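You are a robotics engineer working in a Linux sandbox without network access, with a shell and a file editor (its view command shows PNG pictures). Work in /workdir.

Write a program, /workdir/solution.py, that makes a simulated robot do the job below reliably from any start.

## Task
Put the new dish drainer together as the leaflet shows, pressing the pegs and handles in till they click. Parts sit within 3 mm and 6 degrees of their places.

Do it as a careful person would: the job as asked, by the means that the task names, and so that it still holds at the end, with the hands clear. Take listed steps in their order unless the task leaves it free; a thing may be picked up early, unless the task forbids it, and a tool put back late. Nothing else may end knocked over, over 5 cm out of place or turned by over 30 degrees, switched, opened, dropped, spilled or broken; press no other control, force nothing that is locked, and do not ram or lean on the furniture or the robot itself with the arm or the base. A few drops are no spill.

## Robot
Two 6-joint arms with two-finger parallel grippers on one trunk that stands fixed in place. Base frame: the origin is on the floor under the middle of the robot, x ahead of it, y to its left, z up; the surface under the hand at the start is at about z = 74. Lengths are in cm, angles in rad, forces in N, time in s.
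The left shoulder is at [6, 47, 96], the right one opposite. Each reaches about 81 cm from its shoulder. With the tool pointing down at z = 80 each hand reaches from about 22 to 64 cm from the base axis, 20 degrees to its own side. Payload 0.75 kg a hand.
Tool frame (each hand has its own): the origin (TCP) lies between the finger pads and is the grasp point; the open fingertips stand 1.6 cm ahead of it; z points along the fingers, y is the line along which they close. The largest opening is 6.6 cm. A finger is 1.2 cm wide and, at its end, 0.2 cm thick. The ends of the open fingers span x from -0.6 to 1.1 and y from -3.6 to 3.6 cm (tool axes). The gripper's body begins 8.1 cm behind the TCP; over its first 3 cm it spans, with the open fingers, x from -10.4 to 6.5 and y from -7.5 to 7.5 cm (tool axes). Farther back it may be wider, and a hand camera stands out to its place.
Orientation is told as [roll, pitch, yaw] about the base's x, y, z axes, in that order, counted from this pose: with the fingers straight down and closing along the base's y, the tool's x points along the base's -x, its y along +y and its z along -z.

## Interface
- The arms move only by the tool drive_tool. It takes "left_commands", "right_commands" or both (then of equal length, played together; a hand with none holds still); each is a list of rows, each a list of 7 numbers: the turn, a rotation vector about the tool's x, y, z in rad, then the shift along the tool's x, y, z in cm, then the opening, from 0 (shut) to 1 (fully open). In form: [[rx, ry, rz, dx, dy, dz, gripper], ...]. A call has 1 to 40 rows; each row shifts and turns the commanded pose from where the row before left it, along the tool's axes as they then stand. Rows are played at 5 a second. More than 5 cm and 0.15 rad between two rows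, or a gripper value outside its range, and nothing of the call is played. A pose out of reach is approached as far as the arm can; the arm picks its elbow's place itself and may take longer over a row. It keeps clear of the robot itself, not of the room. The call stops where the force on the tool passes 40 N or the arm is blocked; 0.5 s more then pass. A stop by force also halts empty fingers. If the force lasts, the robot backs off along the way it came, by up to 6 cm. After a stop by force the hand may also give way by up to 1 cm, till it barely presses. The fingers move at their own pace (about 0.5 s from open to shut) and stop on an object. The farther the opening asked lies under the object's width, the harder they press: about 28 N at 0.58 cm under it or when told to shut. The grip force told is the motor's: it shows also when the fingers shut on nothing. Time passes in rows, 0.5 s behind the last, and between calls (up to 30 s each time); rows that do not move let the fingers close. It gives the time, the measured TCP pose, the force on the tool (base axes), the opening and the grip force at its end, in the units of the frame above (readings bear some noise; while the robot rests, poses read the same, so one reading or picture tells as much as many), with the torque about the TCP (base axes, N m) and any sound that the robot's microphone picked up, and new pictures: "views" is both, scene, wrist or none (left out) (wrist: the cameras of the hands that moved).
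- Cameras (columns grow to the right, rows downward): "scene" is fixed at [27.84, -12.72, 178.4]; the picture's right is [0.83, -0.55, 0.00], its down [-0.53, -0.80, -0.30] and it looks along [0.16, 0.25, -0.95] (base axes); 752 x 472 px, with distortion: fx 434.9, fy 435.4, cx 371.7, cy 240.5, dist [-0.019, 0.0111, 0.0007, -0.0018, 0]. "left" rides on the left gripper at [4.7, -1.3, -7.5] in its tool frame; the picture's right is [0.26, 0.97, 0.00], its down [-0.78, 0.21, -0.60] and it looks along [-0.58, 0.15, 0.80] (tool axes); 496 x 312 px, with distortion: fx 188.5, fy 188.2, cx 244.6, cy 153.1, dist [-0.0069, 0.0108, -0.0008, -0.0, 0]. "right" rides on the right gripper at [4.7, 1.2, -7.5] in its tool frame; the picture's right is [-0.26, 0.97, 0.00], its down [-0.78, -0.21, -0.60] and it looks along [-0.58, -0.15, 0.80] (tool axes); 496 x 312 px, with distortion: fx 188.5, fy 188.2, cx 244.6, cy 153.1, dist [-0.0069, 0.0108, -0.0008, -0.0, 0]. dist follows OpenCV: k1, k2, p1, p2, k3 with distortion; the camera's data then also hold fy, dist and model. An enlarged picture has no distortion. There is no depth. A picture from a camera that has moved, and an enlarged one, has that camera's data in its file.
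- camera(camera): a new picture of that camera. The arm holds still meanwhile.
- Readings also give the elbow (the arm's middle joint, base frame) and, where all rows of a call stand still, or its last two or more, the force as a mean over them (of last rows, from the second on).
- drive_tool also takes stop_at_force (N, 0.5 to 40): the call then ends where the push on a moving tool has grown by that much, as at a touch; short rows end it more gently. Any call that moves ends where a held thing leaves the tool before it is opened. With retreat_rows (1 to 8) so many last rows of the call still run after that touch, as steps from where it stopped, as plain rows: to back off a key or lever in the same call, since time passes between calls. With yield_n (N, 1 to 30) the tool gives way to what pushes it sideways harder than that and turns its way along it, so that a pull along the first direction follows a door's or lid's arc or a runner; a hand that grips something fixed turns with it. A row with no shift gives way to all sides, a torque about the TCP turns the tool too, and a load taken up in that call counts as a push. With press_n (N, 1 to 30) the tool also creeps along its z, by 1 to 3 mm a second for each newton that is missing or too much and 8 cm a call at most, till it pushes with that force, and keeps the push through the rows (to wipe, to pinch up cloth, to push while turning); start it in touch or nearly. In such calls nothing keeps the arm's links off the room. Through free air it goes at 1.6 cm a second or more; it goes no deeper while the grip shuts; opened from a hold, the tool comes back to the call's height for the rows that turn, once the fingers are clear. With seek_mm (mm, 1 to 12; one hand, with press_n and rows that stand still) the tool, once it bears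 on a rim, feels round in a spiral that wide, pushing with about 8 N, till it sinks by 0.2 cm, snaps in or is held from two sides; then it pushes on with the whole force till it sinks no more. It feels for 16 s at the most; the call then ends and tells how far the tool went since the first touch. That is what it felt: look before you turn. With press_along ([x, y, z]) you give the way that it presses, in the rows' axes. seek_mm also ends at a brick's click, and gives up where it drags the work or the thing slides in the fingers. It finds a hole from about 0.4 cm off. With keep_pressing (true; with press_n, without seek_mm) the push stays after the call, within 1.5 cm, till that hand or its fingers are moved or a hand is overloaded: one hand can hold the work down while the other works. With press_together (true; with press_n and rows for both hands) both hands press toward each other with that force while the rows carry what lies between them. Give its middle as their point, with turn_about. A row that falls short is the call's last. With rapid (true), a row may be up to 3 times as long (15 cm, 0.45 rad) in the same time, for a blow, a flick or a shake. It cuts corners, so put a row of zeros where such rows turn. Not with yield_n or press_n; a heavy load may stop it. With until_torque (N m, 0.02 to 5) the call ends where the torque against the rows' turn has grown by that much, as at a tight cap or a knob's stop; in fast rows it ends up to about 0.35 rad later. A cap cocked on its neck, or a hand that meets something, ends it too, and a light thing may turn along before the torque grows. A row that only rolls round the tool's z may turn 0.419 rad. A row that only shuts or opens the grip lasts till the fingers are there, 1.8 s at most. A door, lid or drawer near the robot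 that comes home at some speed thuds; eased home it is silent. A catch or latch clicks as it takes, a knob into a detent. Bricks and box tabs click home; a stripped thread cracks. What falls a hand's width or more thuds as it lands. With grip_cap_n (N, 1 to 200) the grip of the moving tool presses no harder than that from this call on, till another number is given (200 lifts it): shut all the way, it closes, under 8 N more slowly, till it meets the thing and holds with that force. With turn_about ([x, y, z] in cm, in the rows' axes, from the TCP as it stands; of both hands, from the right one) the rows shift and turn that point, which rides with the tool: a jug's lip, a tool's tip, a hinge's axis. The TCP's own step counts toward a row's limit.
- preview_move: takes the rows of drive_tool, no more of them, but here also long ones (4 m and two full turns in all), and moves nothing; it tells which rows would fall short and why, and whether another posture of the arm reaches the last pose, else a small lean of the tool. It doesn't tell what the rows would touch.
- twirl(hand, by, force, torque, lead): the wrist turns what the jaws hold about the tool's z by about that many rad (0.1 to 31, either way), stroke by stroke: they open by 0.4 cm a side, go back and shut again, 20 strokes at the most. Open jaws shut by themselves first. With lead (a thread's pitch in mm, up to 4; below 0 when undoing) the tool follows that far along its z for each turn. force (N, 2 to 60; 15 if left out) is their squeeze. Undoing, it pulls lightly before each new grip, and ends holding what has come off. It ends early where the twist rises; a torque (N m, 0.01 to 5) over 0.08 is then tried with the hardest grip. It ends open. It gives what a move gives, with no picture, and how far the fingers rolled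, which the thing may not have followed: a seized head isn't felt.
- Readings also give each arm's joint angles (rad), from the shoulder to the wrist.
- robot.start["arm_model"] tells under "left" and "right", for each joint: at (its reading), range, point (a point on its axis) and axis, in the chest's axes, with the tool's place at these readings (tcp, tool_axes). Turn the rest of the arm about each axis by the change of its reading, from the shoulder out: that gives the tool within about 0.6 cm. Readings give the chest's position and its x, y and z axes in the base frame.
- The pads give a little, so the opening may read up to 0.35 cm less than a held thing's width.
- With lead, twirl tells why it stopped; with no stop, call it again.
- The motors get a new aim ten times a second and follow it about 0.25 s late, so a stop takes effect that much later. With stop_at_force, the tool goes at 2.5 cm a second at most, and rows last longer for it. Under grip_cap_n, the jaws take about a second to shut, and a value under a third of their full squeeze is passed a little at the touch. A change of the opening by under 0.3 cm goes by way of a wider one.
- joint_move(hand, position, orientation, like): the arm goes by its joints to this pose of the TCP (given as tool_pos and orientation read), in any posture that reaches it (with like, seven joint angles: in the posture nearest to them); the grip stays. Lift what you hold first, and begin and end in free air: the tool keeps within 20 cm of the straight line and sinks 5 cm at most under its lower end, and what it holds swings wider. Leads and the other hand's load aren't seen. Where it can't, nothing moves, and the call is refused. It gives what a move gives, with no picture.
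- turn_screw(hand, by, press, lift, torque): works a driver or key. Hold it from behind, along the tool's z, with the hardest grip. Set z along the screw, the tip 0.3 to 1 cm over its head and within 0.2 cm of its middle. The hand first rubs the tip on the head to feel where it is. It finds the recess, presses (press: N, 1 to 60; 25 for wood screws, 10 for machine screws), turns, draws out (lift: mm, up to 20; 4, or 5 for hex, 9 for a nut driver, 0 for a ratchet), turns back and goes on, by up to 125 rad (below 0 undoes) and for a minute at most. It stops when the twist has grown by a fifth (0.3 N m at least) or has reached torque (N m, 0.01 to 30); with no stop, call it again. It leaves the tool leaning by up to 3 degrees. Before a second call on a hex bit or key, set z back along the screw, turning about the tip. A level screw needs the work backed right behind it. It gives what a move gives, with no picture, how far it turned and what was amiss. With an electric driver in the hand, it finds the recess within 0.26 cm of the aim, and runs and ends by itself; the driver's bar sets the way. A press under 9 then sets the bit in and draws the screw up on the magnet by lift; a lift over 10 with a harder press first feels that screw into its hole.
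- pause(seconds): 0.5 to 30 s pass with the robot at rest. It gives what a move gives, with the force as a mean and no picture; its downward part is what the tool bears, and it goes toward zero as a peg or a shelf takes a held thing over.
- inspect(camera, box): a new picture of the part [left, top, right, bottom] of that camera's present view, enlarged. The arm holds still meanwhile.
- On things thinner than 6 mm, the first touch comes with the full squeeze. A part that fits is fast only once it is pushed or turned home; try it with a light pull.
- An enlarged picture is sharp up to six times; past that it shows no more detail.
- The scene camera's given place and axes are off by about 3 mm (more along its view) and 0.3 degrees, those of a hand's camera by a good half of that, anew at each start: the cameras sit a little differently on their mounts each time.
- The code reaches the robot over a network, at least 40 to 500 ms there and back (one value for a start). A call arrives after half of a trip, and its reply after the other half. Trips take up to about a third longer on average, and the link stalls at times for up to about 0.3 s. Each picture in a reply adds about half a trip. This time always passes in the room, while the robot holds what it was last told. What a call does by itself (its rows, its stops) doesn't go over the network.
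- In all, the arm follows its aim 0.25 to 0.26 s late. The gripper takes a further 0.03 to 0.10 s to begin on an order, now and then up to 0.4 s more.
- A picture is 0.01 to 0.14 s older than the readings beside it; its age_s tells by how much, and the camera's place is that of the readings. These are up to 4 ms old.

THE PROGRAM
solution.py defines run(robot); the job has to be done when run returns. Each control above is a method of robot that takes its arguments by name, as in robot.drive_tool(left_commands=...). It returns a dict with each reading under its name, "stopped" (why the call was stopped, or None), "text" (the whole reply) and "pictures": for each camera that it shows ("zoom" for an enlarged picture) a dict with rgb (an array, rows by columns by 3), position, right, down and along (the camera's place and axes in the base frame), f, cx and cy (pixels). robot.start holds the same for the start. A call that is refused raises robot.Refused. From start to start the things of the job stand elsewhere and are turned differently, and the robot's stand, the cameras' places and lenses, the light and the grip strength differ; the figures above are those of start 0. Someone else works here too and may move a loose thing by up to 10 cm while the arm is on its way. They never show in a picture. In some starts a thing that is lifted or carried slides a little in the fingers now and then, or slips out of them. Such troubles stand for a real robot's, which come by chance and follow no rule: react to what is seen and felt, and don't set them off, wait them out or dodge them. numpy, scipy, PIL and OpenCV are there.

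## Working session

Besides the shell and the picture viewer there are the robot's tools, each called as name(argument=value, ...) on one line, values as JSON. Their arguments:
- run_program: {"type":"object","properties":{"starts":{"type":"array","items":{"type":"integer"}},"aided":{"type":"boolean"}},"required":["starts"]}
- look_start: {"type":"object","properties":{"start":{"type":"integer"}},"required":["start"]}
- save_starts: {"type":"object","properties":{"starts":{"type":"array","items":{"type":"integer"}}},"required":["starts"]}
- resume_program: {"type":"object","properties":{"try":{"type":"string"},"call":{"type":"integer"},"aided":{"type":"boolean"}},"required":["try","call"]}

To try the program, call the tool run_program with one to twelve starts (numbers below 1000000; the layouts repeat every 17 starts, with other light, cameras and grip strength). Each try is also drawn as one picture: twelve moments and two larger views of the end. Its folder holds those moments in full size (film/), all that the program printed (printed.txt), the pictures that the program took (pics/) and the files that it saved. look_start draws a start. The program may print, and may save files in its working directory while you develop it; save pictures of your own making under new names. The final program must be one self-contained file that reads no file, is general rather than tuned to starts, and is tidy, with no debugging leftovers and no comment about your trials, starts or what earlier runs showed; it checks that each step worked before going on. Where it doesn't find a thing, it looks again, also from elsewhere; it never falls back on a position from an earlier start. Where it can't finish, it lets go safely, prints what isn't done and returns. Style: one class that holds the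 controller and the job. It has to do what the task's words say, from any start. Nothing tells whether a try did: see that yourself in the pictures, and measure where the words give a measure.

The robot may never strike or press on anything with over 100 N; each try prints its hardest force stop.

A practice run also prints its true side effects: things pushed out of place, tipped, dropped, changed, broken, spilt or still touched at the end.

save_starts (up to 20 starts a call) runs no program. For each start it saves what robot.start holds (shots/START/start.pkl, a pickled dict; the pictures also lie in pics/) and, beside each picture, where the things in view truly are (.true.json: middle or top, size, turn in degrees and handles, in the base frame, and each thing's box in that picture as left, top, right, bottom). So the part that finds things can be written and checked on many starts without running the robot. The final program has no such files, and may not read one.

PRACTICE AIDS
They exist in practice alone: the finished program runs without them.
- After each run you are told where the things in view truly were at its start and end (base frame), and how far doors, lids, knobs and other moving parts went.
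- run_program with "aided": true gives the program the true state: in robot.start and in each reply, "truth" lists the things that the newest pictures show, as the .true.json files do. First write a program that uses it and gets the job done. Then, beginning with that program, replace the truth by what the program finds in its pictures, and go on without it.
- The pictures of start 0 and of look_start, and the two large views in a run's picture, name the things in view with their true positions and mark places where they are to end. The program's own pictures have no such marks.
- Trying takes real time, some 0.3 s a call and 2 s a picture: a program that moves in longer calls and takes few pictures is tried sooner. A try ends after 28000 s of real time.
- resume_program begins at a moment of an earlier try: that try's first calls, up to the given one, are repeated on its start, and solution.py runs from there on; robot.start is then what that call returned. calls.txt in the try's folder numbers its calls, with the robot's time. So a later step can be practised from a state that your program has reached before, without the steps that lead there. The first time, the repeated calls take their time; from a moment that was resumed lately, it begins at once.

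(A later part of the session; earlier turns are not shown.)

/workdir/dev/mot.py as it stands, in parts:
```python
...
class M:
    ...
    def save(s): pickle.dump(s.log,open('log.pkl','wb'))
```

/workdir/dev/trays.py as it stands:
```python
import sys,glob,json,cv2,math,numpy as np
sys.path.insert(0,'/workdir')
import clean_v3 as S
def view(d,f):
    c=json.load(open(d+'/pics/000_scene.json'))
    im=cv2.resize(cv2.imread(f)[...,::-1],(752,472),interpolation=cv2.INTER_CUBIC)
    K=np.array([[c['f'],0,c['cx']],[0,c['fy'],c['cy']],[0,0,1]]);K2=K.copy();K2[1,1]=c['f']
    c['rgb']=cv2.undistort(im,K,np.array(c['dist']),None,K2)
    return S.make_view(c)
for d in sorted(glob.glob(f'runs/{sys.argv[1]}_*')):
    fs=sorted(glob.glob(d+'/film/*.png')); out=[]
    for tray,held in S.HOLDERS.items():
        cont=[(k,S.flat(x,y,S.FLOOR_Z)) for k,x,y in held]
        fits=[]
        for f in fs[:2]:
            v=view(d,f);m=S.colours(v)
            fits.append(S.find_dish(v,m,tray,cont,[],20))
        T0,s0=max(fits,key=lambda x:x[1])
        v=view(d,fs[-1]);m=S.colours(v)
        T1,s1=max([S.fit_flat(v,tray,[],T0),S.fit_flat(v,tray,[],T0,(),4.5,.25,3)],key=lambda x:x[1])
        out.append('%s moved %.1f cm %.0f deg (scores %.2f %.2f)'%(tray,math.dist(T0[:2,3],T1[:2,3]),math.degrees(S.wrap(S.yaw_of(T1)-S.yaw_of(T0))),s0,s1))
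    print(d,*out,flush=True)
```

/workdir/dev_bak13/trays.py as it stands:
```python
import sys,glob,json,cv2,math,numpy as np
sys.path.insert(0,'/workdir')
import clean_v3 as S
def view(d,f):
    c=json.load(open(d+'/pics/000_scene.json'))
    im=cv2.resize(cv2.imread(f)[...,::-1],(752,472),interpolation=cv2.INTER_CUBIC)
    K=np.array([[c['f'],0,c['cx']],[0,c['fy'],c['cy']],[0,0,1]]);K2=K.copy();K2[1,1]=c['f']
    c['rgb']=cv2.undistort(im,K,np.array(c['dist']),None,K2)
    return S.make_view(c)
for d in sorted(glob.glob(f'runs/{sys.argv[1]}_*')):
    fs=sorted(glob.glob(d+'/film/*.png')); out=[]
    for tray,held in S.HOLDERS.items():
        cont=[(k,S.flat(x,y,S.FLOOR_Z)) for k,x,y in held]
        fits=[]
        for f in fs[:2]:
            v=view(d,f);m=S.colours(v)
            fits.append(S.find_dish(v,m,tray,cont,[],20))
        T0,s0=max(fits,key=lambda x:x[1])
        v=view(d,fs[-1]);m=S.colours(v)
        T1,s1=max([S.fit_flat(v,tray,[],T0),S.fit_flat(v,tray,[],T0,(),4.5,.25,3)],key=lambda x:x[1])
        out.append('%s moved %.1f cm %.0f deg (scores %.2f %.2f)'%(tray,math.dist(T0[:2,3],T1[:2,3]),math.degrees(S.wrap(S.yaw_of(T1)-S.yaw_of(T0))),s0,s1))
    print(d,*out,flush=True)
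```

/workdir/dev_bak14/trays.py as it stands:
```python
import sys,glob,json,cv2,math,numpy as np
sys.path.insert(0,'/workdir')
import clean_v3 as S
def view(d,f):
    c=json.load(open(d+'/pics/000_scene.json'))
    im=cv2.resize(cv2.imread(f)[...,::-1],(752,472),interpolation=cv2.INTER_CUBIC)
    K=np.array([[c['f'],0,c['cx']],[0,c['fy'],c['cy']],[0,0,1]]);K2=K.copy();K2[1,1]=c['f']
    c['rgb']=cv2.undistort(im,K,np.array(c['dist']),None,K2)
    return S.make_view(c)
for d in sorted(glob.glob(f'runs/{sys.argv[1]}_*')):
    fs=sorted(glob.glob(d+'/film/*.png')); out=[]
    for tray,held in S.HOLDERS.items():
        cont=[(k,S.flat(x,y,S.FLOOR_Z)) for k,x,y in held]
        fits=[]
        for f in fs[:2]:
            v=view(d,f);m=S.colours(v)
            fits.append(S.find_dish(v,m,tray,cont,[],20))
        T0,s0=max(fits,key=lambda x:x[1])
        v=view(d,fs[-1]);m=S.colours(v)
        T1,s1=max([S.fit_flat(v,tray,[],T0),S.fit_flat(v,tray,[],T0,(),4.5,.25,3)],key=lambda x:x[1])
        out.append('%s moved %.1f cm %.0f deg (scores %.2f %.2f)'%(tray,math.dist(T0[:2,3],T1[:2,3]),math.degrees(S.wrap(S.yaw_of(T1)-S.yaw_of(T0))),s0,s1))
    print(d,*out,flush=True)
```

run_program(starts=[148,149,150,151,152,153,154,155,156,157,158,159])

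```text
start 148: the program ran to its end; ended at 891 s after 470 calls; force stops 0; side effects: none; picture: runs/045_start148/film.png
truly, at the start (base frame, cm): drainer base middle [44.5, 1.2, 75.2], turned 1.0 degrees; tall plate hoop middle [53.8, 41.6, 79.1], turned -93.0 degrees; tall plate hoop middle [39.4, 35.5, 79.1], turned -93.0 degrees; tall plate hoop middle [52.9, 27.6, 79.1], turned -93.0 degrees; low plate hoop middle [39.8, 42.4, 77.7], turned -93.0 degrees; low plate hoop middle [53.3, 34.6, 77.7], turned -93.0 degrees; low plate hoop middle [39.0, 28.5, 77.7], turned -93.0 degrees; cutlery cup middle [43.9, -21.4, 79.1], turned 42.0 degrees; cutlery cup middle [33.0, -44.8, 78.7], turned 95.0 degrees; tumbler peg middle [37.1, -19.2, 79.1], turned 93.0 degrees; tumbler peg middle [37.4, -24.2, 79.1], turned 93.0 degrees; tumbler peg middle [37.6, -29.2, 79.1], turned 93.0 degrees; tumbler peg middle [37.8, -34.2, 79.1], turned 93.0 degrees; drainer handle middle [54.1, -28.0, 77.6], turned -87.0 degrees; drainer handle middle [54.3, -34.0, 77.6], turned -87.0 degrees; peg packing tray middle [48.0, -26.3, 74.8], turned -87.0 degrees
truly, at the end (base frame, cm): drainer base middle [42.1, 2.2, 75.2], turned -14.0 degrees; tall plate hoop middle [34.5, 8.4, 79.2], turned -14.0 degrees; tall plate hoop middle [31.6, 9.1, 79.2], turned -14.0 degrees; tall plate hoop middle [37.3, 7.7, 79.2], turned -14.0 degrees; low plate hoop middle [42.9, 6.3, 77.8], turned -14.0 degrees; low plate hoop middle [40.1, 7.0, 77.8], turned -14.0 degrees; low plate hoop middle [45.7, 5.6, 77.8], turned -14.0 degrees; cutlery cup middle [53.0, 6.9, 79.2], turned -14.0 degrees; cutlery cup middle [51.4, 0.1, 79.2], turned 76.0 degrees; tumbler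 peg middle [50.8, -7.5, 79.2], turned 136.0 degrees; tumbler peg middle [43.8, -5.8, 79.2], turned 136.0 degrees; tumbler peg middle [36.9, -4.0, 79.2], turned 16.0 degrees; tumbler peg middle [29.8, -2.2, 79.2], turned 76.0 degrees; drainer handle middle [56.9, -1.4, 77.7], turned -14.0 degrees; drainer handle middle [27.3, 5.8, 77.7], turned -14.0 degrees
The drainer is put together.

start 149: the program ran to its end; ended at 892 s after 456 calls; force stops 0; side effects: none; picture: runs/045_start149/film.png
truly, at the start (base frame, cm): drainer base middle [42.1, -4.7, 75.2], turned -94.0 degrees; tall plate hoop middle [54.2, 33.1, 79.1], turned -91.0 degrees; tall plate hoop middle [40.2, 26.3, 79.1], turned -91.0 degrees; tall plate hoop middle [54.1, 19.1, 79.1], turned -91.0 degrees; low plate hoop middle [40.2, 33.3, 77.7], turned -91.0 degrees; low plate hoop middle [54.2, 26.1, 77.7], turned -91.0 degrees; low plate hoop middle [40.1, 19.3, 77.7], turned -91.0 degrees; cutlery cup middle [55.6, -33.5, 79.1], turned 102.0 degrees; cutlery cup middle [43.4, -38.2, 79.1], turned -112.0 degrees; tumbler peg middle [35.5, -31.4, 79.1], turned 95.0 degrees; tumbler peg middle [35.9, -36.3, 79.1], turned 95.0 degrees; tumbler peg middle [36.4, -41.3, 79.1], turned 95.0 degrees; tumbler peg middle [36.8, -46.3, 79.1], turned 95.0 degrees; drainer handle middle [52.8, -39.3, 77.6], turned -85.0 degrees; drainer handle middle [53.3, -45.3, 77.6], turned -85.0 degrees; peg packing tray middle [46.6, -37.9, 74.8], turned -85.0 degrees
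truly, at the end (base frame, cm): drainer base middle [40.7, -6.4, 75.2], turned -43.0 degrees; tall plate hoop middle [37.0, 2.8, 79.2], turned 138.0 degrees; tall plate hoop middle [34.9, 4.7, 79.2], turned 138.0 degrees; tall plate hoop middle [39.2, 0.8, 79.2], turned 137.0 degrees; low plate hoop middle [43.4, -3.1, 77.8], turned -43.0 degrees; low plate hoop middle [41.3, -1.2, 77.8], turned 138.0 degrees; low plate hoop middle [45.6, -5.1, 77.8], turned 137.0 degrees; cutlery cup middle [47.8, -12.6, 79.2], turned 48.0 degrees; cutlery cup middle [52.6, -7.5, 79.2], turned -133.0 degrees; tumbler peg middle [43.8, -18.9, 79.2], turned 48.0 degrees; tumbler peg middle [38.5, -14.1, 79.2], turned 47.0 degrees; tumbler peg middle [33.2, -9.2, 79.2], turned 48.0 degrees; tumbler peg middle [27.9, -4.3, 79.2], turned 48.0 degrees; drainer handle middle [29.5, 3.9, 77.7], turned -43.0 degrees; drainer handle middle [51.9, -16.7, 77.7], turned -42.0 degrees
The drainer is put together.

start 150: the program ran to its end; ended at 876 s after 484 calls; force stops 0; side effects: none; picture: runs/045_start150/film.png
truly, at the start (base frame, cm): drainer base middle [47.7, 7.7, 75.2], turned -173.0 degrees; tall plate hoop middle [58.6, 41.6, 79.1], turned -93.0 degrees; tall plate hoop middle [44.3, 35.5, 79.1], turned -93.0 degrees; tall plate hoop middle [57.8, 27.7, 79.1], turned -93.0 degrees; low plate hoop middle [44.7, 42.4, 77.7], turned -93.0 degrees; low plate hoop middle [58.2, 34.7, 77.7], turned -93.0 degrees; low plate hoop middle [43.8, 28.5, 77.7], turned -93.0 degrees; cutlery cup middle [50.4, -25.6, 79.1], turned 10.0 degrees; cutlery cup middle [42.3, -10.6, 78.7], turned -14.0 degrees; tumbler peg middle [39.7, -21.5, 79.1], turned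 92.0 degrees; tumbler peg middle [39.9, -26.5, 79.1], turned 92.0 degrees; tumbler peg middle [40.1, -31.5, 79.1], turned 92.0 degrees; tumbler peg middle [40.3, -36.5, 79.1], turned 92.0 degrees; drainer handle middle [56.5, -30.4, 77.6], turned -88.0 degrees; drainer handle middle [56.8, -36.4, 77.6], turned -88.0 degrees; hoop packing tray middle [51.2, 35.1, 74.8], turned -93.0 degrees
truly, at the end (base frame, cm): drainer base middle [46.1, 2.6, 75.2], turned -31.0 degrees; tall plate hoop middle [40.6, 10.7, 79.2], turned -30.0 degrees; tall plate hoop middle [38.1, 12.2, 79.2], turned -31.0 degrees; tall plate hoop middle [43.1, 9.3, 79.2], turned -31.0 degrees; low plate hoop middle [48.1, 6.3, 77.8], turned -31.0 degrees; low plate hoop middle [45.6, 7.8, 77.8], turned -31.0 degrees; low plate hoop middle [50.6, 4.8, 77.8], turned -31.0 degrees; cutlery cup middle [54.4, -2.1, 79.2], turned -121.0 degrees; cutlery cup middle [57.9, 3.9, 79.2], turned -121.0 degrees; tumbler peg middle [51.7, -9.2, 79.2], turned 118.0 degrees; tumbler peg middle [45.5, -5.5, 79.2], turned 120.0 degrees; tumbler peg middle [39.4, -1.9, 79.2], turned 148.0 degrees; tumbler peg middle [33.2, 1.8, 79.2], turned 147.0 degrees; drainer handle middle [59.2, -5.2, 77.7], turned -31.0 degrees; drainer handle middle [33.1, 10.3, 77.7], turned -31.0 degrees
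The drainer is put together.

start 151: the program ran to its end; ended at 802 s after 458 calls; force stops 0; side effects: none; picture: runs/045_start151/film.png
truly, at the start (base frame, cm): drainer base middle [50.8, 0.3, 75.2], turned -84.0 degrees; tall plate hoop middle [52.5, 40.2, 79.1], turned -86.0 degrees; tall plate hoop middle [39.0, 32.2, 79.1], turned -86.0 degrees; tall plate hoop middle [53.5, 26.2, 79.1], turned -86.0 degrees; low plate hoop middle [38.5, 39.2, 77.7], turned -86.0 degrees; low plate hoop middle [53.0, 33.2, 77.7], turned -86.0 degrees; low plate hoop middle [39.5, 25.2, 77.7], turned -86.0 degrees; cutlery cup middle [42.3, -29.2, 79.1], turned -99.0 degrees; cutlery cup middle [32.2, -47.4, 78.7], turned -147.0 degrees; tumbler peg middle [35.0, -24.0, 79.1], turned 90.0 degrees; tumbler peg middle [35.0, -29.0, 79.1], turned 90.0 degrees; tumbler peg middle [35.0, -34.0, 79.1], turned 90.0 degrees; tumbler peg middle [35.0, -39.0, 79.1], turned 90.0 degrees; drainer handle middle [51.5, -33.5, 77.6], turned -90.0 degrees; drainer handle middle [51.5, -39.5, 77.6], turned -90.0 degrees; peg packing tray middle [45.5, -31.5, 74.8], turned -90.0 degrees
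truly, at the end (base frame, cm): drainer base middle [40.8, -0.2, 75.2], turned -36.0 degrees; tall plate hoop middle [36.1, 8.5, 79.2], turned -36.0 degrees; tall plate hoop middle [33.7, 10.2, 79.2], turned -36.0 degrees; tall plate hoop middle [38.4, 6.8, 79.2], turned -36.0 degrees; low plate hoop middle [43.1, 3.4, 77.8], turned -36.0 degrees; low plate hoop middle [40.8, 5.1, 77.8], turned -36.0 degrees; low plate hoop middle [45.4, 1.6, 77.8], turned -36.0 degrees; cutlery cup middle [48.5, -5.6, 79.2], turned -36.0 degrees; cutlery cup middle [52.7, 0.0, 79.2], turned 144.0 degrees; tumbler peg middle [45.3, -12.5, 79.2], turned -126.0 degrees; tumbler peg middle [39.4, -8.1, 79.2], turned 23.0 degrees; tumbler peg middle [33.5, -3.9, 79.3], turned -95.0 degrees; tumbler peg middle [27.8, 0.3, 79.2], turned -126.0 degrees; drainer handle middle [28.5, 8.8, 77.7], turned -36.0 degrees; drainer handle middle [53.0, -9.1, 77.7], turned -36.0 degrees
The drainer is put together.

start 152: the program ran to its end; ended at 876 s after 480 calls; force stops 0; side effects: none; picture: runs/045_start152/film.png
truly, at the start (base frame, cm): drainer base middle [49.1, 11.0, 75.2], turned -87.0 degrees; tall plate hoop middle [52.5, 48.5, 79.1], turned -90.0 degrees; tall plate hoop middle [38.5, 41.5, 79.1], turned -90.0 degrees; tall plate hoop middle [52.5, 34.5, 79.1], turned -90.0 degrees; low plate hoop middle [38.5, 48.5, 77.7], turned -90.0 degrees; low plate hoop middle [52.5, 41.5, 77.7], turned -90.0 degrees; low plate hoop middle [38.5, 34.5, 77.7], turned -90.0 degrees; cutlery cup middle [55.0, -15.0, 79.1], turned -90.0 degrees; cutlery cup middle [34.4, -39.3, 78.7], turned 34.0 degrees; tumbler peg middle [35.0, -14.0, 79.1], turned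 90.0 degrees; tumbler peg middle [35.0, -19.0, 79.1], turned 90.0 degrees; tumbler peg middle [35.0, -24.0, 79.1], turned 90.0 degrees; tumbler peg middle [35.0, -29.0, 79.1], turned 90.0 degrees; drainer handle middle [51.5, -23.5, 77.6], turned -90.0 degrees; drainer handle middle [51.5, -29.5, 77.6], turned -90.0 degrees; peg packing tray middle [45.5, -21.5, 74.8], turned -90.0 degrees
truly, at the end (base frame, cm): drainer base middle [41.5, 6.0, 75.2], turned -6.0 degrees; tall plate hoop middle [35.9, 10.9, 79.2], turned -6.0 degrees; tall plate hoop middle [30.2, 11.5, 79.2], turned -6.0 degrees; tall plate hoop middle [33.0, 11.2, 79.2], turned -6.0 degrees; low plate hoop middle [41.7, 10.2, 77.8], turned -6.0 degrees; low plate hoop middle [44.6, 9.9, 77.8], turned -6.0 degrees; low plate hoop middle [38.8, 10.6, 77.8], turned -6.0 degrees; cutlery cup middle [50.9, 5.2, 79.2], turned -6.0 degrees; cutlery cup middle [51.6, 12.2, 79.2], turned 84.0 degrees; tumbler peg middle [29.9, 0.0, 79.2], turned 24.0 degrees; tumbler peg middle [37.0, -0.9, 79.2], turned 144.0 degrees; tumbler peg middle [44.3, -1.6, 79.2], turned 145.0 degrees; tumbler peg middle [51.5, -2.3, 79.2], turned 54.0 degrees; drainer handle middle [56.6, 4.4, 77.7], turned -7.0 degrees; drainer handle middle [26.3, 7.6, 77.7], turned -6.0 degrees
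The drainer is put together.

start 153: the program ran to its end; ended at 978 s after 542 calls; force stops 0; side effects: none; picture: runs/045_start153/film.png
truly, at the start (base frame, cm): drainer base middle [57.1, 14.8, 75.2], turned 93.0 degrees; tall plate hoop middle [60.7, 52.9, 79.1], turned -89.0 degrees; tall plate hoop middle [46.8, 45.7, 79.1], turned -89.0 degrees; tall plate hoop middle [60.9, 38.9, 79.1], turned -89.0 degrees; low plate hoop middle [46.7, 52.7, 77.7], turned -89.0 degrees; low plate hoop middle [60.8, 45.9, 77.7], turned -89.0 degrees; low plate hoop middle [46.9, 38.7, 77.7], turned -89.0 degrees; cutlery cup middle [34.6, 0.5, 78.7], turned -128.0 degrees; cutlery cup middle [33.0, 15.3, 78.7], turned -95.0 degrees; tumbler peg middle [39.9, -11.8, 79.1], turned 94.0 degrees; tumbler peg middle [40.2, -16.8, 79.1], turned 94.0 degrees; tumbler peg middle [40.5, -21.8, 79.1], turned 94.0 degrees; tumbler peg middle [40.9, -26.7, 79.1], turned 94.0 degrees; drainer handle middle [57.0, -20.2, 77.6], turned -86.0 degrees; drainer handle middle [57.4, -26.2, 77.6], turned -86.0 degrees; hoop packing tray middle [53.8, 45.8, 74.8], turned -89.0 degrees
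truly, at the end (base frame, cm): drainer base middle [44.4, 8.3, 75.2], turned -7.0 degrees; tall plate hoop middle [36.1, 13.7, 79.2], turned -8.0 degrees; tall plate hoop middle [33.3, 14.0, 79.2], turned -8.0 degrees; tall plate hoop middle [39.1, 13.2, 79.2], turned -8.0 degrees; low plate hoop middle [44.8, 12.5, 77.8], turned -7.0 degrees; low plate hoop middle [47.7, 12.1, 77.8], turned -8.0 degrees; low plate hoop middle [41.9, 12.9, 77.8], turned -8.0 degrees; cutlery cup middle [54.8, 14.2, 79.2], turned -7.0 degrees; cutlery cup middle [53.8, 7.3, 79.2], turned -7.0 degrees; tumbler peg middle [32.6, 2.5, 79.2], turned 143.0 degrees; tumbler peg middle [39.8, 1.5, 79.2], turned 143.0 degrees; tumbler peg middle [47.0, 0.6, 79.2], turned 53.0 degrees; tumbler peg middle [54.1, -0.3, 79.2], turned 51.0 degrees; drainer handle middle [29.4, 10.3, 77.7], turned -8.0 degrees; drainer handle middle [59.5, 6.3, 77.7], turned 173.0 degrees
The drainer is put together.

start 154: the program ran to its end; ended at 883 s after 502 calls; force stops 0; side effects: none; picture: runs/045_start154/film.png
truly, at the start (base frame, cm): drainer base middle [53.2, 4.8, 75.2], turned 178.0 degrees; tall plate hoop middle [64.2, 38.8, 79.1], turned -86.0 degrees; tall plate hoop middle [50.7, 30.9, 79.1], turned -86.0 degrees; tall plate hoop middle [65.2, 24.9, 79.1], turned -86.0 degrees; low plate hoop middle [50.2, 37.8, 77.7], turned -86.0 degrees; low plate hoop middle [64.7, 31.9, 77.7], turned -86.0 degrees; low plate hoop middle [51.2, 23.9, 77.7], turned -86.0 degrees; cutlery cup middle [38.5, -26.5, 78.7], turned -86.0 degrees; cutlery cup middle [37.4, -36.1, 78.7], turned 14.0 degrees; tumbler peg middle [47.2, -23.6, 79.1], turned 91.0 degrees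; tumbler peg middle [47.3, -28.6, 79.1], turned 91.0 degrees; tumbler peg middle [47.4, -33.6, 79.1], turned 91.0 degrees; drainer handle middle [63.8, -32.9, 77.6], turned -89.0 degrees; drainer handle middle [63.9, -38.9, 77.6], turned -89.0 degrees; peg packing tray middle [57.8, -30.9, 74.8], turned -89.0 degrees
truly, at the end (base frame, cm): drainer base middle [48.5, 0.9, 75.2], turned -32.0 degrees; tall plate hoop middle [43.2, 9.2, 79.2], turned -32.0 degrees; tall plate hoop middle [45.6, 7.7, 79.2], turned -32.0 degrees; tall plate hoop middle [40.7, 10.8, 79.2], turned -32.0 degrees; low plate hoop middle [48.1, 6.1, 77.8], turned -32.0 degrees; low plate hoop middle [53.0, 3.0, 77.8], turned -32.0 degrees; low plate hoop middle [50.5, 4.6, 77.8], turned -32.0 degrees; cutlery cup middle [56.6, -4.0, 79.2], turned 148.0 degrees; cutlery cup middle [60.3, 1.9, 79.2], turned 148.0 degrees; tumbler peg middle [53.7, -11.0, 79.2], turned 119.0 degrees; tumbler peg middle [47.6, -7.1, 79.2], turned 149.0 degrees; tumbler peg middle [41.5, -3.4, 79.2], turned 172.0 degrees; tumbler peg middle [35.5, 0.6, 79.2], turned 149.0 degrees; drainer handle middle [35.6, 9.0, 77.7], turned -32.0 degrees; drainer handle middle [61.3, -7.2, 77.7], turned 148.0 degrees
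The drainer is put together.

start 155: the program ran to its end; ended at 858 s after 485 calls; force stops 0; side effects: none; picture: runs/045_start155/film.png
truly, at the start (base frame, cm): drainer base middle [52.5, 14.1, 75.2], turned -88.0 degrees; tall plate hoop middle [60.0, 55.0, 79.1], turned -88.0 degrees; tall plate hoop middle [46.3, 47.5, 79.1], turned -88.0 degrees; tall plate hoop middle [60.6, 41.0, 79.1], turned -88.0 degrees; low plate hoop middle [46.1, 54.5, 77.7], turned -88.0 degrees; low plate hoop middle [60.3, 48.0, 77.7], turned -88.0 degrees; low plate hoop middle [46.6, 40.5, 77.7], turned -88.0 degrees; cutlery cup middle [58.1, -12.7, 79.1], turned -60.0 degrees; cutlery cup middle [34.1, 2.3, 78.7], turned -104.0 degrees; tumbler peg middle [40.5, -9.8, 79.1], turned 91.0 degrees; tumbler peg middle [40.5, -14.8, 79.1], turned 91.0 degrees; tumbler peg middle [40.6, -19.8, 79.1], turned 91.0 degrees; tumbler peg middle [40.7, -24.8, 79.1], turned 91.0 degrees; drainer handle middle [57.1, -19.0, 77.6], turned -89.0 degrees; drainer handle middle [57.2, -25.0, 77.6], turned -89.0 degrees; hoop packing tray middle [53.3, 47.7, 74.8], turned -88.0 degrees
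truly, at the end (base frame, cm): drainer base middle [45.6, 8.3, 75.2], turned -6.0 degrees; tall plate hoop middle [40.2, 13.1, 79.2], turned -6.0 degrees; tall plate hoop middle [34.4, 13.7, 79.2], turned -6.0 degrees; tall plate hoop middle [37.2, 13.4, 79.2], turned -6.0 degrees; low plate hoop middle [45.9, 12.4, 77.8], turned -6.0 degrees; low plate hoop middle [48.8, 12.1, 77.8], turned -6.0 degrees; low plate hoop middle [43.0, 12.8, 77.8], turned -6.0 degrees; cutlery cup middle [55.9, 14.3, 79.2], turned 84.0 degrees; cutlery cup middle [55.1, 7.4, 79.2], turned -96.0 degrees; tumbler peg middle [34.0, 2.2, 79.2], turned 145.0 degrees; tumbler peg middle [41.2, 1.4, 79.2], turned 144.0 degrees; tumbler peg middle [48.4, 0.7, 79.2], turned 53.0 degrees; tumbler peg middle [55.6, 0.0, 79.2], turned 55.0 degrees; drainer handle middle [30.5, 9.9, 77.7], turned -7.0 degrees; drainer handle middle [60.7, 6.6, 77.7], turned -6.0 degrees
The drainer is put together.

start 156: the program ran to its end; ended at 939 s after 488 calls; force stops 0; side effects: none; picture: runs/045_start156/film.png
truly, at the start (base frame, cm): drainer base middle [47.3, -3.9, 75.2], turned -89.0 degrees; tall plate hoop middle [54.5, 33.9, 79.1], turned -90.0 degrees; tall plate hoop middle [40.5, 26.9, 79.1], turned -90.0 degrees; tall plate hoop middle [54.5, 19.9, 79.1], turned -90.0 degrees; low plate hoop middle [40.5, 33.9, 77.7], turned -90.0 degrees; low plate hoop middle [54.5, 26.9, 77.7], turned -90.0 degrees; low plate hoop middle [40.5, 19.9, 77.7], turned -90.0 degrees; cutlery cup middle [54.6, -31.5, 79.1], turned -89.0 degrees; cutlery cup middle [30.3, -12.7, 78.7], turned -110.0 degrees; tumbler peg middle [34.6, -31.0, 79.1], turned 91.0 degrees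; tumbler peg middle [34.7, -36.0, 79.1], turned 91.0 degrees; tumbler peg middle [34.9, -41.0, 79.1], turned 91.0 degrees; tumbler peg middle [35.0, -46.0, 79.1], turned 91.0 degrees; drainer handle middle [51.3, -40.1, 77.6], turned -89.0 degrees; drainer handle middle [51.5, -46.1, 77.6], turned -89.0 degrees; peg packing tray middle [45.3, -38.3, 74.8], turned -89.0 degrees
truly, at the end (base frame, cm): drainer base middle [41.0, -6.0, 75.2], turned -45.0 degrees; tall plate hoop middle [37.7, 3.2, 79.2], turned 135.0 degrees; tall plate hoop middle [35.6, 5.3, 79.2], turned 135.0 degrees; tall plate hoop middle [39.7, 1.2, 79.2], turned 135.0 degrees; low plate hoop middle [43.8, -2.9, 77.8], turned 135.0 degrees; low plate hoop middle [45.8, -5.0, 77.8], turned 135.0 degrees; low plate hoop middle [41.8, -0.9, 77.8], turned 135.0 degrees; cutlery cup middle [47.8, -12.6, 79.2], turned -45.0 degrees; cutlery cup middle [52.8, -7.6, 79.2], turned 135.0 degrees; tumbler peg middle [43.5, -18.7, 79.2], turned 45.0 degrees; tumbler peg middle [38.4, -13.6, 79.2], turned 45.0 degrees; tumbler peg middle [33.3, -8.5, 79.2], turned 44.0 degrees; tumbler peg middle [28.2, -3.5, 79.2], turned 45.0 degrees; drainer handle middle [30.2, 4.7, 77.7], turned -45.0 degrees; drainer handle middle [51.7, -16.8, 77.7], turned -45.0 degrees
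the base is not where it was
The drainer is put together.

start 157: the program ran to its end; ended at 1153 s after 551 calls; force stops 0; side effects: none; picture: runs/045_start157/film.png
truly, at the start (base frame, cm): drainer base middle [56.6, 14.3, 75.2], turned -93.0 degrees; tall plate hoop middle [61.8, 52.1, 79.1], turned -90.0 degrees; tall plate hoop middle [47.8, 45.1, 79.1], turned -90.0 degrees; tall plate hoop middle [61.7, 38.1, 79.1], turned -90.0 degrees; low plate hoop middle [47.8, 52.1, 77.7], turned -90.0 degrees; low plate hoop middle [61.8, 45.1, 77.7], turned -90.0 degrees; low plate hoop middle [47.7, 38.1, 77.7], turned -90.0 degrees; cutlery cup middle [54.8, -34.0, 78.7], turned -57.0 degrees; cutlery cup middle [38.7, 13.3, 78.7], turned -132.0 degrees; tumbler peg middle [45.0, -9.0, 79.1], turned 90.0 degrees; tumbler peg middle [45.0, -14.0, 79.1], turned 90.0 degrees; tumbler peg middle [45.0, -19.0, 79.1], turned 90.0 degrees; tumbler peg middle [45.0, -24.0, 79.1], turned 90.0 degrees; drainer handle middle [61.5, -18.5, 77.6], turned -90.0 degrees; drainer handle middle [61.5, -24.5, 77.6], turned -90.0 degrees; hoop packing tray middle [54.8, 45.1, 74.8], turned -90.0 degrees
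truly, at the end (base frame, cm): drainer base middle [45.0, 9.6, 75.2], turned -3.0 degrees; tall plate hoop middle [36.4, 14.3, 79.2], turned -3.0 degrees; tall plate hoop middle [33.5, 14.4, 79.2], turned -3.0 degrees; tall plate hoop middle [39.3, 14.1, 79.2], turned -3.0 degrees; low plate hoop middle [45.1, 13.8, 77.8], turned -3.0 degrees; low plate hoop middle [42.2, 14.0, 77.8], turned -3.0 degrees; low plate hoop middle [48.0, 13.7, 77.8], turned -3.0 degrees; cutlery cup middle [54.9, 16.3, 79.2], turned -3.0 degrees; cutlery cup middle [54.5, 9.3, 79.2], turned -3.0 degrees; tumbler peg middle [33.8, 2.9, 79.2], turned 117.0 degrees; tumbler peg middle [41.0, 2.5, 79.2], turned 164.0 degrees; tumbler peg middle [48.2, 2.2, 79.2], turned 147.0 degrees; tumbler peg middle [55.5, 1.9, 79.2], turned 58.0 degrees; drainer handle middle [29.8, 10.4, 77.7], turned -3.0 degrees; drainer handle middle [60.2, 8.8, 77.7], turned -3.0 degrees
The drainer is put together.

start 158: the program ran to its end; ended at 943 s after 539 calls; force stops 0; side effects: none; picture: runs/045_start158/film.png
truly, at the start (base frame, cm): drainer base middle [51.8, 0.1, 75.2], turned 85.0 degrees; tall plate hoop middle [64.1, 40.1, 79.1], turned -88.0 degrees; tall plate hoop middle [50.3, 32.7, 79.1], turned -88.0 degrees; tall plate hoop middle [64.5, 26.1, 79.1], turned -88.0 degrees; low plate hoop middle [50.1, 39.6, 77.7], turned -88.0 degrees; low plate hoop middle [64.3, 33.1, 77.7], turned -88.0 degrees; low plate hoop middle [50.5, 25.7, 77.7], turned -88.0 degrees; cutlery cup middle [52.4, -29.6, 79.1], turned 19.0 degrees; cutlery cup middle [37.7, -37.4, 78.7], turned -14.0 degrees; tumbler peg middle [46.1, -25.7, 79.1], turned 93.0 degrees; tumbler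 peg middle [46.4, -30.7, 79.1], turned 93.0 degrees; tumbler peg middle [46.6, -35.7, 79.1], turned 93.0 degrees; tumbler peg middle [46.9, -40.7, 79.1], turned 93.0 degrees; drainer handle middle [63.1, -34.4, 77.6], turned -87.0 degrees; drainer handle middle [63.4, -40.4, 77.6], turned -87.0 degrees; hoop packing tray middle [57.3, 32.9, 74.8], turned -88.0 degrees
truly, at the end (base frame, cm): drainer base middle [50.0, -2.2, 75.2], turned -25.0 degrees; tall plate hoop middle [43.8, 5.4, 79.2], turned 155.0 degrees; tall plate hoop middle [41.1, 6.7, 79.2], turned 155.0 degrees; tall plate hoop middle [46.4, 4.2, 79.2], turned 155.0 degrees; low plate hoop middle [51.6, 1.7, 77.8], turned 155.0 degrees; low plate hoop middle [49.0, 2.9, 77.8], turned 155.0 degrees; low plate hoop middle [54.3, 0.5, 77.8], turned 155.0 degrees; cutlery cup middle [61.7, 0.2, 79.2], turned 65.0 degrees; cutlery cup middle [58.7, -6.1, 79.2], turned 65.0 degrees; tumbler peg middle [56.6, -13.3, 79.2], turned 97.0 degrees; tumbler peg middle [50.0, -10.3, 79.2], turned 126.0 degrees; tumbler peg middle [43.6, -7.2, 79.2], turned 125.0 degrees; tumbler peg middle [37.2, -4.0, 79.2], turned 6.0 degrees; drainer handle middle [36.3, 4.3, 77.7], turned -25.0 degrees; drainer handle middle [63.8, -8.7, 77.7], turned -25.0 degrees
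The drainer is put together.

start 159: the program ran to its end; ended at 928 s after 468 calls; force stops 0; side effects: none; picture: runs/045_start159/film.png
truly, at the start (base frame, cm): drainer base middle [52.3, 10.8, 75.2], turned -94.0 degrees; tall plate hoop middle [54.0, 49.2, 79.1], turned -93.0 degrees; tall plate hoop middle [39.6, 43.1, 79.1], turned -93.0 degrees; tall plate hoop middle [53.2, 35.3, 79.1], turned -93.0 degrees; low plate hoop middle [40.0, 50.1, 77.7], turned -93.0 degrees; low plate hoop middle [53.6, 42.2, 77.7], turned -93.0 degrees; low plate hoop middle [39.2, 36.1, 77.7], turned -93.0 degrees; cutlery cup middle [64.6, -20.7, 78.7], turned -37.0 degrees; cutlery cup middle [29.6, -3.1, 78.7], turned 63.0 degrees; tumbler peg middle [35.0, -14.0, 79.1], turned 90.0 degrees; tumbler peg middle [35.0, -19.0, 79.1], turned 90.0 degrees; tumbler peg middle [35.0, -24.0, 79.1], turned 90.0 degrees; tumbler peg middle [35.0, -29.0, 79.1], turned 90.0 degrees; drainer handle middle [51.5, -23.5, 77.6], turned -90.0 degrees; drainer handle middle [51.5, -29.5, 77.6], turned -90.0 degrees; hoop packing tray middle [46.6, 42.7, 74.8], turned -93.0 degrees
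truly, at the end (base frame, cm): drainer base middle [43.4, 5.3, 75.2], turned -15.0 degrees; tall plate hoop middle [38.7, 10.9, 79.2], turned -15.0 degrees; tall plate hoop middle [33.1, 12.4, 79.2], turned -15.0 degrees; tall plate hoop middle [35.9, 11.7, 79.2], turned -15.0 degrees; low plate hoop middle [44.3, 9.4, 77.8], turned -15.0 degrees; low plate hoop middle [47.1, 8.6, 77.8], turned -15.0 degrees; low plate hoop middle [41.6, 10.2, 77.8], turned -15.0 degrees; cutlery cup middle [54.4, 9.8, 79.2], turned -15.0 degrees; cutlery cup middle [52.6, 3.0, 79.2], turned 75.0 degrees; tumbler peg middle [52.0, -4.5, 79.2], turned 135.0 degrees; tumbler peg middle [45.0, -2.7, 79.2], turned 134.0 degrees; tumbler peg middle [38.0, -0.9, 79.2], turned 135.0 degrees; tumbler peg middle [31.2, 1.0, 79.2], turned 14.0 degrees; drainer handle middle [58.1, 1.4, 77.7], turned -15.0 degrees; drainer handle middle [28.7, 9.2, 77.7], turned -15.0 degrees
The drainer is put together.
```

```bash
cd /workdir; cat dev/meas.py; python dev/meas.py <<'E'
148|42.1 2.2 -14|34.5 8.4 79.2 -14|31.6 9.1 79.2 -14|37.3 7.7 79.2 -14|42.9 6.3 77.8 -14|40.1 7.0 77.8 -14|45.7 5.6 77.8 -14|53.0 6.9 79.2 -14|51.4 0.1 79.2 76|50.8 -7.5 79.2 136|43.8 -5.8 79.2 136|36.9 -4.0 79.2 16|29.8 -2.2 79.2 76|56.9 -1.4 77.7 -14|27.3 5.8 77.7 -14
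149|40.7 -6.4 -43|37.0 2.8 79.2 138|34.9 4.7 79.2 138|39.2 0.8 79.2 137|43.4 -3.1 77.8 -43|41.3 -1.2 77.8 138|45.6 -5.1 77.8 137|47.8 -12.6 79.2 48|52.6 -7.5 79.2 -133|43.8 -18.9 79.2 48|38.5 -14.1 79.2 47|33.2 -9.2 79.2 48|27.9 -4.3 79.2 48|29.5 3.9 77.7 -43|51.9 -16.7 77.7 -42
150|46.1 2.6 -31|40.6 10.7 79.2 -30|38.1 12.2 79.2 -31|43.1 9.3 79.2 -31|48.1 6.3 77.8 -31|45.6 7.8 77.8 -31|50.6 4.8 77.8 -31|54.4 -2.1 79.2 -121|57.9 3.9 79.2 -121|51.7 -9.2 79.2 118|45.5 -5.5 79.2 120|39.4 -1.9 79.2 148|33.2 1.8 79.2 147|59.2 -5.2 77.7 -31|33.1 10.3 77.7 -31
151|40.8 -0.2 -36|36.1 8.5 79.2 -36|33.7 10.2 79.2 -36|38.4 6.8 79.2 -36|43.1 3.4 77.8 -36|40.8 5.1 77.8 -36|45.4 1.6 77.8 -36|48.5 -5.6 79.2 -36|52.7 0.0 79.2 144|45.3 -12.5 79.2 -126|39.4 -8.1 79.2 23|33.5 -3.9 79.3 -95|27.8 0.3 79.2 -126|28.5 8.8 77.7 -36|53.0 -9.1 77.7 -36
152|41.5 6.0 -6|35.9 10.9 79.2 -6|30.2 11.5 79.2 -6|33.0 11.2 79.2 -6|41.7 10.2 77.8 -6|44.6 9.9 77.8 -6|38.8 10.6 77.8 -6|50.9 5.2 79.2 -6|51.6 12.2 79.2 84|29.9 0.0 79.2 24|37.0 -0.9 79.2 144|44.3 -1.6 79.2 145|51.5 -2.3 79.2 54|56.6 4.4 77.7 -7|26.3 7.6 77.7 -6
153|44.4 8.3 -7|36.1 13.7 79.2 -8|33.3 14.0 79.2 -8|39.1 13.2 79.2 -8|44.8 12.5 77.8 -7|47.7 12.1 77.8 -8|41.9 12.9 77.8 -8|54.8 14.2 79.2 -7|53.8 7.3 79.2 -7|32.6 2.5 79.2 143|39.8 1.5 79.2 143|47.0 0.6 79.2 53|54.1 -0.3 79.2 51|29.4 10.3 77.7 -8|59.5 6.3 77.7 173
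154|48.5 0.9 -32|43.2 9.2 79.2 -32|45.6 7.7 79.2 -32|40.7 10.8 79.2 -32|48.1 6.1 77.8 -32|53.0 3.0 77.8 -32|50.5 4.6 77.8 -32|56.6 -4.0 79.2 148|60.3 1.9 79.2 148|53.7 -11.0 79.2 119|47.6 -7.1 79.2 149|41.5 -3.4 79.2 172|35.5 0.6 79.2 149|35.6 9.0 77.7 -32|61.3 -7.2 77.7 148
155|45.6 8.3 -6|40.2 13.1 79.2 -6|34.4 13.7 79.2 -6|37.2 13.4 79.2 -6|45.9 12.4 77.8 -6|48.8 12.1 77.8 -6|43.0 12.8 77.8 -6|55.9 14.3 79.2 84|55.1 7.4 79.2 -96|34.0 2.2 79.2 145|41.2 1.4 79.2 144|48.4 0.7 79.2 53|55.6 0.0 79.2 55|30.5 9.9 77.7 -7|60.7 6.6 77.7 -6
156|41.0 -6.0 -45|37.7 3.2 79.2 135|35.6 5.3 79.2 135|39.7 1.2 79.2 135|43.8 -2.9 77.8 135|45.8 -5.0 77.8 135|41.8 -0.9 77.8 135|47.8 -12.6 79.2 -45|52.8 -7.6 79.2 135|43.5 -18.7 79.2 45|38.4 -13.6 79.2 45|33.3 -8.5 79.2 44|28.2 -3.5 79.2 45|30.2 4.7 77.7 -45|51.7 -16.8 77.7 -45
157|45.0 9.6 -3|36.4 14.3 79.2 -3|33.5 14.4 79.2 -3|39.3 14.1 79.2 -3|45.1 13.8 77.8 -3|42.2 14.0 77.8 -3|48.0 13.7 77.8 -3|54.9 16.3 79.2 -3|54.5 9.3 79.2 -3|33.8 2.9 79.2 117|41.0 2.5 79.2 164|48.2 2.2 79.2 147|55.5 1.9 79.2 58|29.8 10.4 77.7 -3|60.2 8.8 77.7 -3
158|50.0 -2.2 -25|43.8 5.4 79.2 155|41.1 6.7 79.2 155|46.4 4.2 79.2 155|51.6 1.7 77.8 155|49.0 2.9 77.8 155|54.3 0.5 77.8 155|61.7 0.2 79.2 65|58.7 -6.1 79.2 65|56.6 -13.3 79.2 97|50.0 -10.3 79.2 126|43.6 -7.2 79.2 125|37.2 -4.0 79.2 6|36.3 4.3 77.7 -25|63.8 -8.7 77.7 -25
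159|43.4 5.3 -15|38.7 10.9 79.2 -15|33.1 12.4 79.2 -15|35.9 11.7 79.2 -15|44.3 9.4 77.8 -15|47.1 8.6 77.8 -15|41.6 10.2 77.8 -15|54.4 9.8 79.2 -15|52.6 3.0 79.2 75|52.0 -4.5 79.2 135|45.0 -2.7 79.2 134|38.0 -0.9 79.2 135|31.2 1.0 79.2 14|58.1 1.4 77.7 -15|28.7 9.2 77.7 -15
E
python dev/trays.py 045; for d in runs/045_*; do echo $d $(grep -o -i -E "snap|click|pop|thud" $d/calls.txt | sort | uniq -c | tr '\n' ' '); done; ls runs/045_start148/film
```

```text
import sys,numpy as np
S=[('t',-11.8+2.9*k,4.2) for k in range(3)]+[('l',-11.8+2.9*k,4.2) for k in range(3,6)]+[('c',9.5,y) for y in(.2,7.2)]+[('p',x,-7.2) for x in(-10.8,-3.6,3.6,10.8)]+[('h',x,0) for x in(-15.2,15.2)]
K='tttlllccpppphh'; Z=dict(t=79.2,l=77.8,c=79.2,p=79.2,h=77.7)
for line in sys.stdin:
    if not line.strip(): continue
    name,*it=line.split('|'); it=[list(map(float,x.split())) for x in it]; b,P=it[0],it[1:]; assert len(P)==14,name
    best=None
    for dy in np.arange(-.5,.51,.1):
        a=np.radians(b[2]+dy); R=np.array([[np.cos(a),-np.sin(a)],[np.sin(a),np.cos(a)]]); d=[];used=set()
        for k,p in zip(K,P):
            e,j=min((np.linalg.norm(R@s[1:]+b[:2]-np.array(p[:2])),j) for j,s in enumerate(S) if s[0]==k); d.append(e); used.add(j)
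        if best is None or np.square(d).sum()<best[0]: best=np.square(d).sum(),max(d),len(used)
    yaw=max(abs((p[3]-b[2]+45)%90-45) for k,p in zip(K,P) if k!='p')
    print(name,'seats filled',best[2],'worst xy %.2f'%best[1],'worst dz %.1f'%max(abs(p[2]-Z[k]) for k,p in zip(K,P)),'worst turn',yaw)
148 seats filled 14 worst xy 0.16 worst dz 0.0 worst turn 0.0
149 seats filled 14 worst xy 0.12 worst dz 0.0 worst turn 1.0
150 seats filled 14 worst xy 0.15 worst dz 0.0 worst turn 1.0
151 seats filled 14 worst xy 0.14 worst dz 0.1 worst turn 0.0
152 seats filled 14 worst xy 0.20 worst dz 0.0 worst turn 1.0
153 seats filled 14 worst xy 0.17 worst dz 0.0 worst turn 1.0
154 seats filled 14 worst xy 0.18 worst dz 0.0 worst turn 0.0
155 seats filled 14 worst xy 0.15 worst dz 0.0 worst turn 1.0
156 seats filled 14 worst xy 0.10 worst dz 0.0 worst turn 0.0
157 seats filled 14 worst xy 0.11 worst dz 0.0 worst turn 0.0
158 seats filled 14 worst xy 0.16 worst dz 0.0 worst turn 0.0
159 seats filled 14 worst xy 0.18 worst dz 0.0 worst turn 0.0
runs/045_start148 hoop_tray moved 0.6 cm -0 deg (scores 0.70 0.46) peg_tray moved 0.4 cm 0 deg (scores 0.64 0.53)
runs/045_start149 hoop_tray moved 0.5 cm 0 deg (scores 0.69 0.36) peg_tray moved 0.2 cm 0 deg (scores 0.58 0.50)
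runs/045_start150 hoop_tray moved 0.1 cm -1 deg (scores 0.73 0.57) peg_tray moved 0.1 cm 0 deg (scores 0.66 0.47)
runs/045_start151 hoop_tray moved 0.9 cm -2 deg (scores 0.67 0.36) peg_tray moved 0.2 cm 0 deg (scores 0.57 0.49)
runs/045_start152 hoop_tray moved 1.6 cm -5 deg (scores 0.63 0.56) peg_tray moved 0.2 cm -0 deg (scores 0.53 0.42)
runs/045_start153 hoop_tray moved 0.6 cm -2 deg (scores 0.74 0.61) peg_tray moved 0.2 cm -0 deg (scores 0.70 0.35)
runs/045_start154 hoop_tray moved 2.5 cm -7 deg (scores 0.70 0.37) peg_tray moved 0.2 cm -0 deg (scores 0.65 0.48)
runs/045_start155 hoop_tray moved 0.7 cm -0 deg (scores 0.68 0.36) peg_tray moved 0.4 cm -1 deg (scores 0.62 0.49)
runs/045_start156 hoop_tray moved 0.7 cm -0 deg (scores 0.70 0.41) peg_tray moved 0.3 cm -0 deg (scores 0.67 0.52)
runs/045_start157 hoop_tray moved 1.5 cm -5 deg (scores 0.76 0.62) peg_tray moved 0.2 cm 0 deg (scores 0.71 0.35)
runs/045_start158 hoop_tray moved 0.1 cm -0 deg (scores 0.75 0.59) peg_tray moved 0.5 cm 0 deg (scores 0.67 0.37)
runs/045_start159 hoop_tray moved 0.3 cm 0 deg (scores 0.40 0.53) peg_tray moved 0.6 cm 1 deg (scores 0.67 0.54)
runs/045_start148
runs/045_start149
runs/045_start150
runs/045_start151
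runs/045_start152
runs/045_start153
runs/045_start154
runs/045_start155
runs/045_start156
runs/045_start157
runs/045_start158
runs/045_start159
00_0s.png
01_48s.png
02_82s.png
03_121s.png
04_156s.png
05_220s.png
06_281s.png
07_398s.png
08_496s.png
09_680s.png
10_796s.png
11_891s.png
```

```bash
cd /workdir; python - <<'E'
import glob
from PIL import Image, ImageDraw
fs=[glob.glob(d+'/film/11_*')[0] for d in sorted(glob.glob('runs/045_*'))]
ims=[Image.open(f).convert('RGB') for f in fs]; print(ims[0].size)
w,h=520,int(520*ims[0].size[1]/ims[0].size[0])
S=Image.new('RGB',(w*3,h*4))
for k,(im,f) in enumerate(zip(ims,fs)):
    t=im.resize((w,h),Image.LANCZOS); ImageDraw.Draw(t).text((5,5),f[9:17],fill=(255,0,0)); S.paste(t,(k%3*w,k//3*h))
S.save('/tmp/ends045.png')
E
head -c 600 runs/045_start156/calls.txt
```

```text
(640, 400)
1 0.2 s inspect
2 0.6 s inspect
3 6.1 s drive_tool
4 11.4 s drive_tool
5 11.6 s inspect
6 14.9 s inspect
7 15.5 s inspect
8 25.0 s drive_tool
9 25.2 s inspect
10 27.2 s drive_tool
11 27.4 s inspect
12 29.8 s drive_tool
13 32.5 s drive_tool
14 34.1 s drive_tool
15 34.3 s inspect
16 37.8 s drive_tool
17 41.9 s drive_tool
18 42.1 s inspect
19 45.2 s drive_tool
20 47.4 s drive_tool
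21 49.4 s drive_tool
22 51.1 s drive_tool
23 53.0 s drive_tool
24 54.4 s drive_tool
25 55.7 s drive_tool
26 57.2 s drive_tool
27 60.0 s drive_tool
28 64.7 s drive_tool
29 65.0 s inspect
30 68.1 s drive_tool
31 68.3 s in
```

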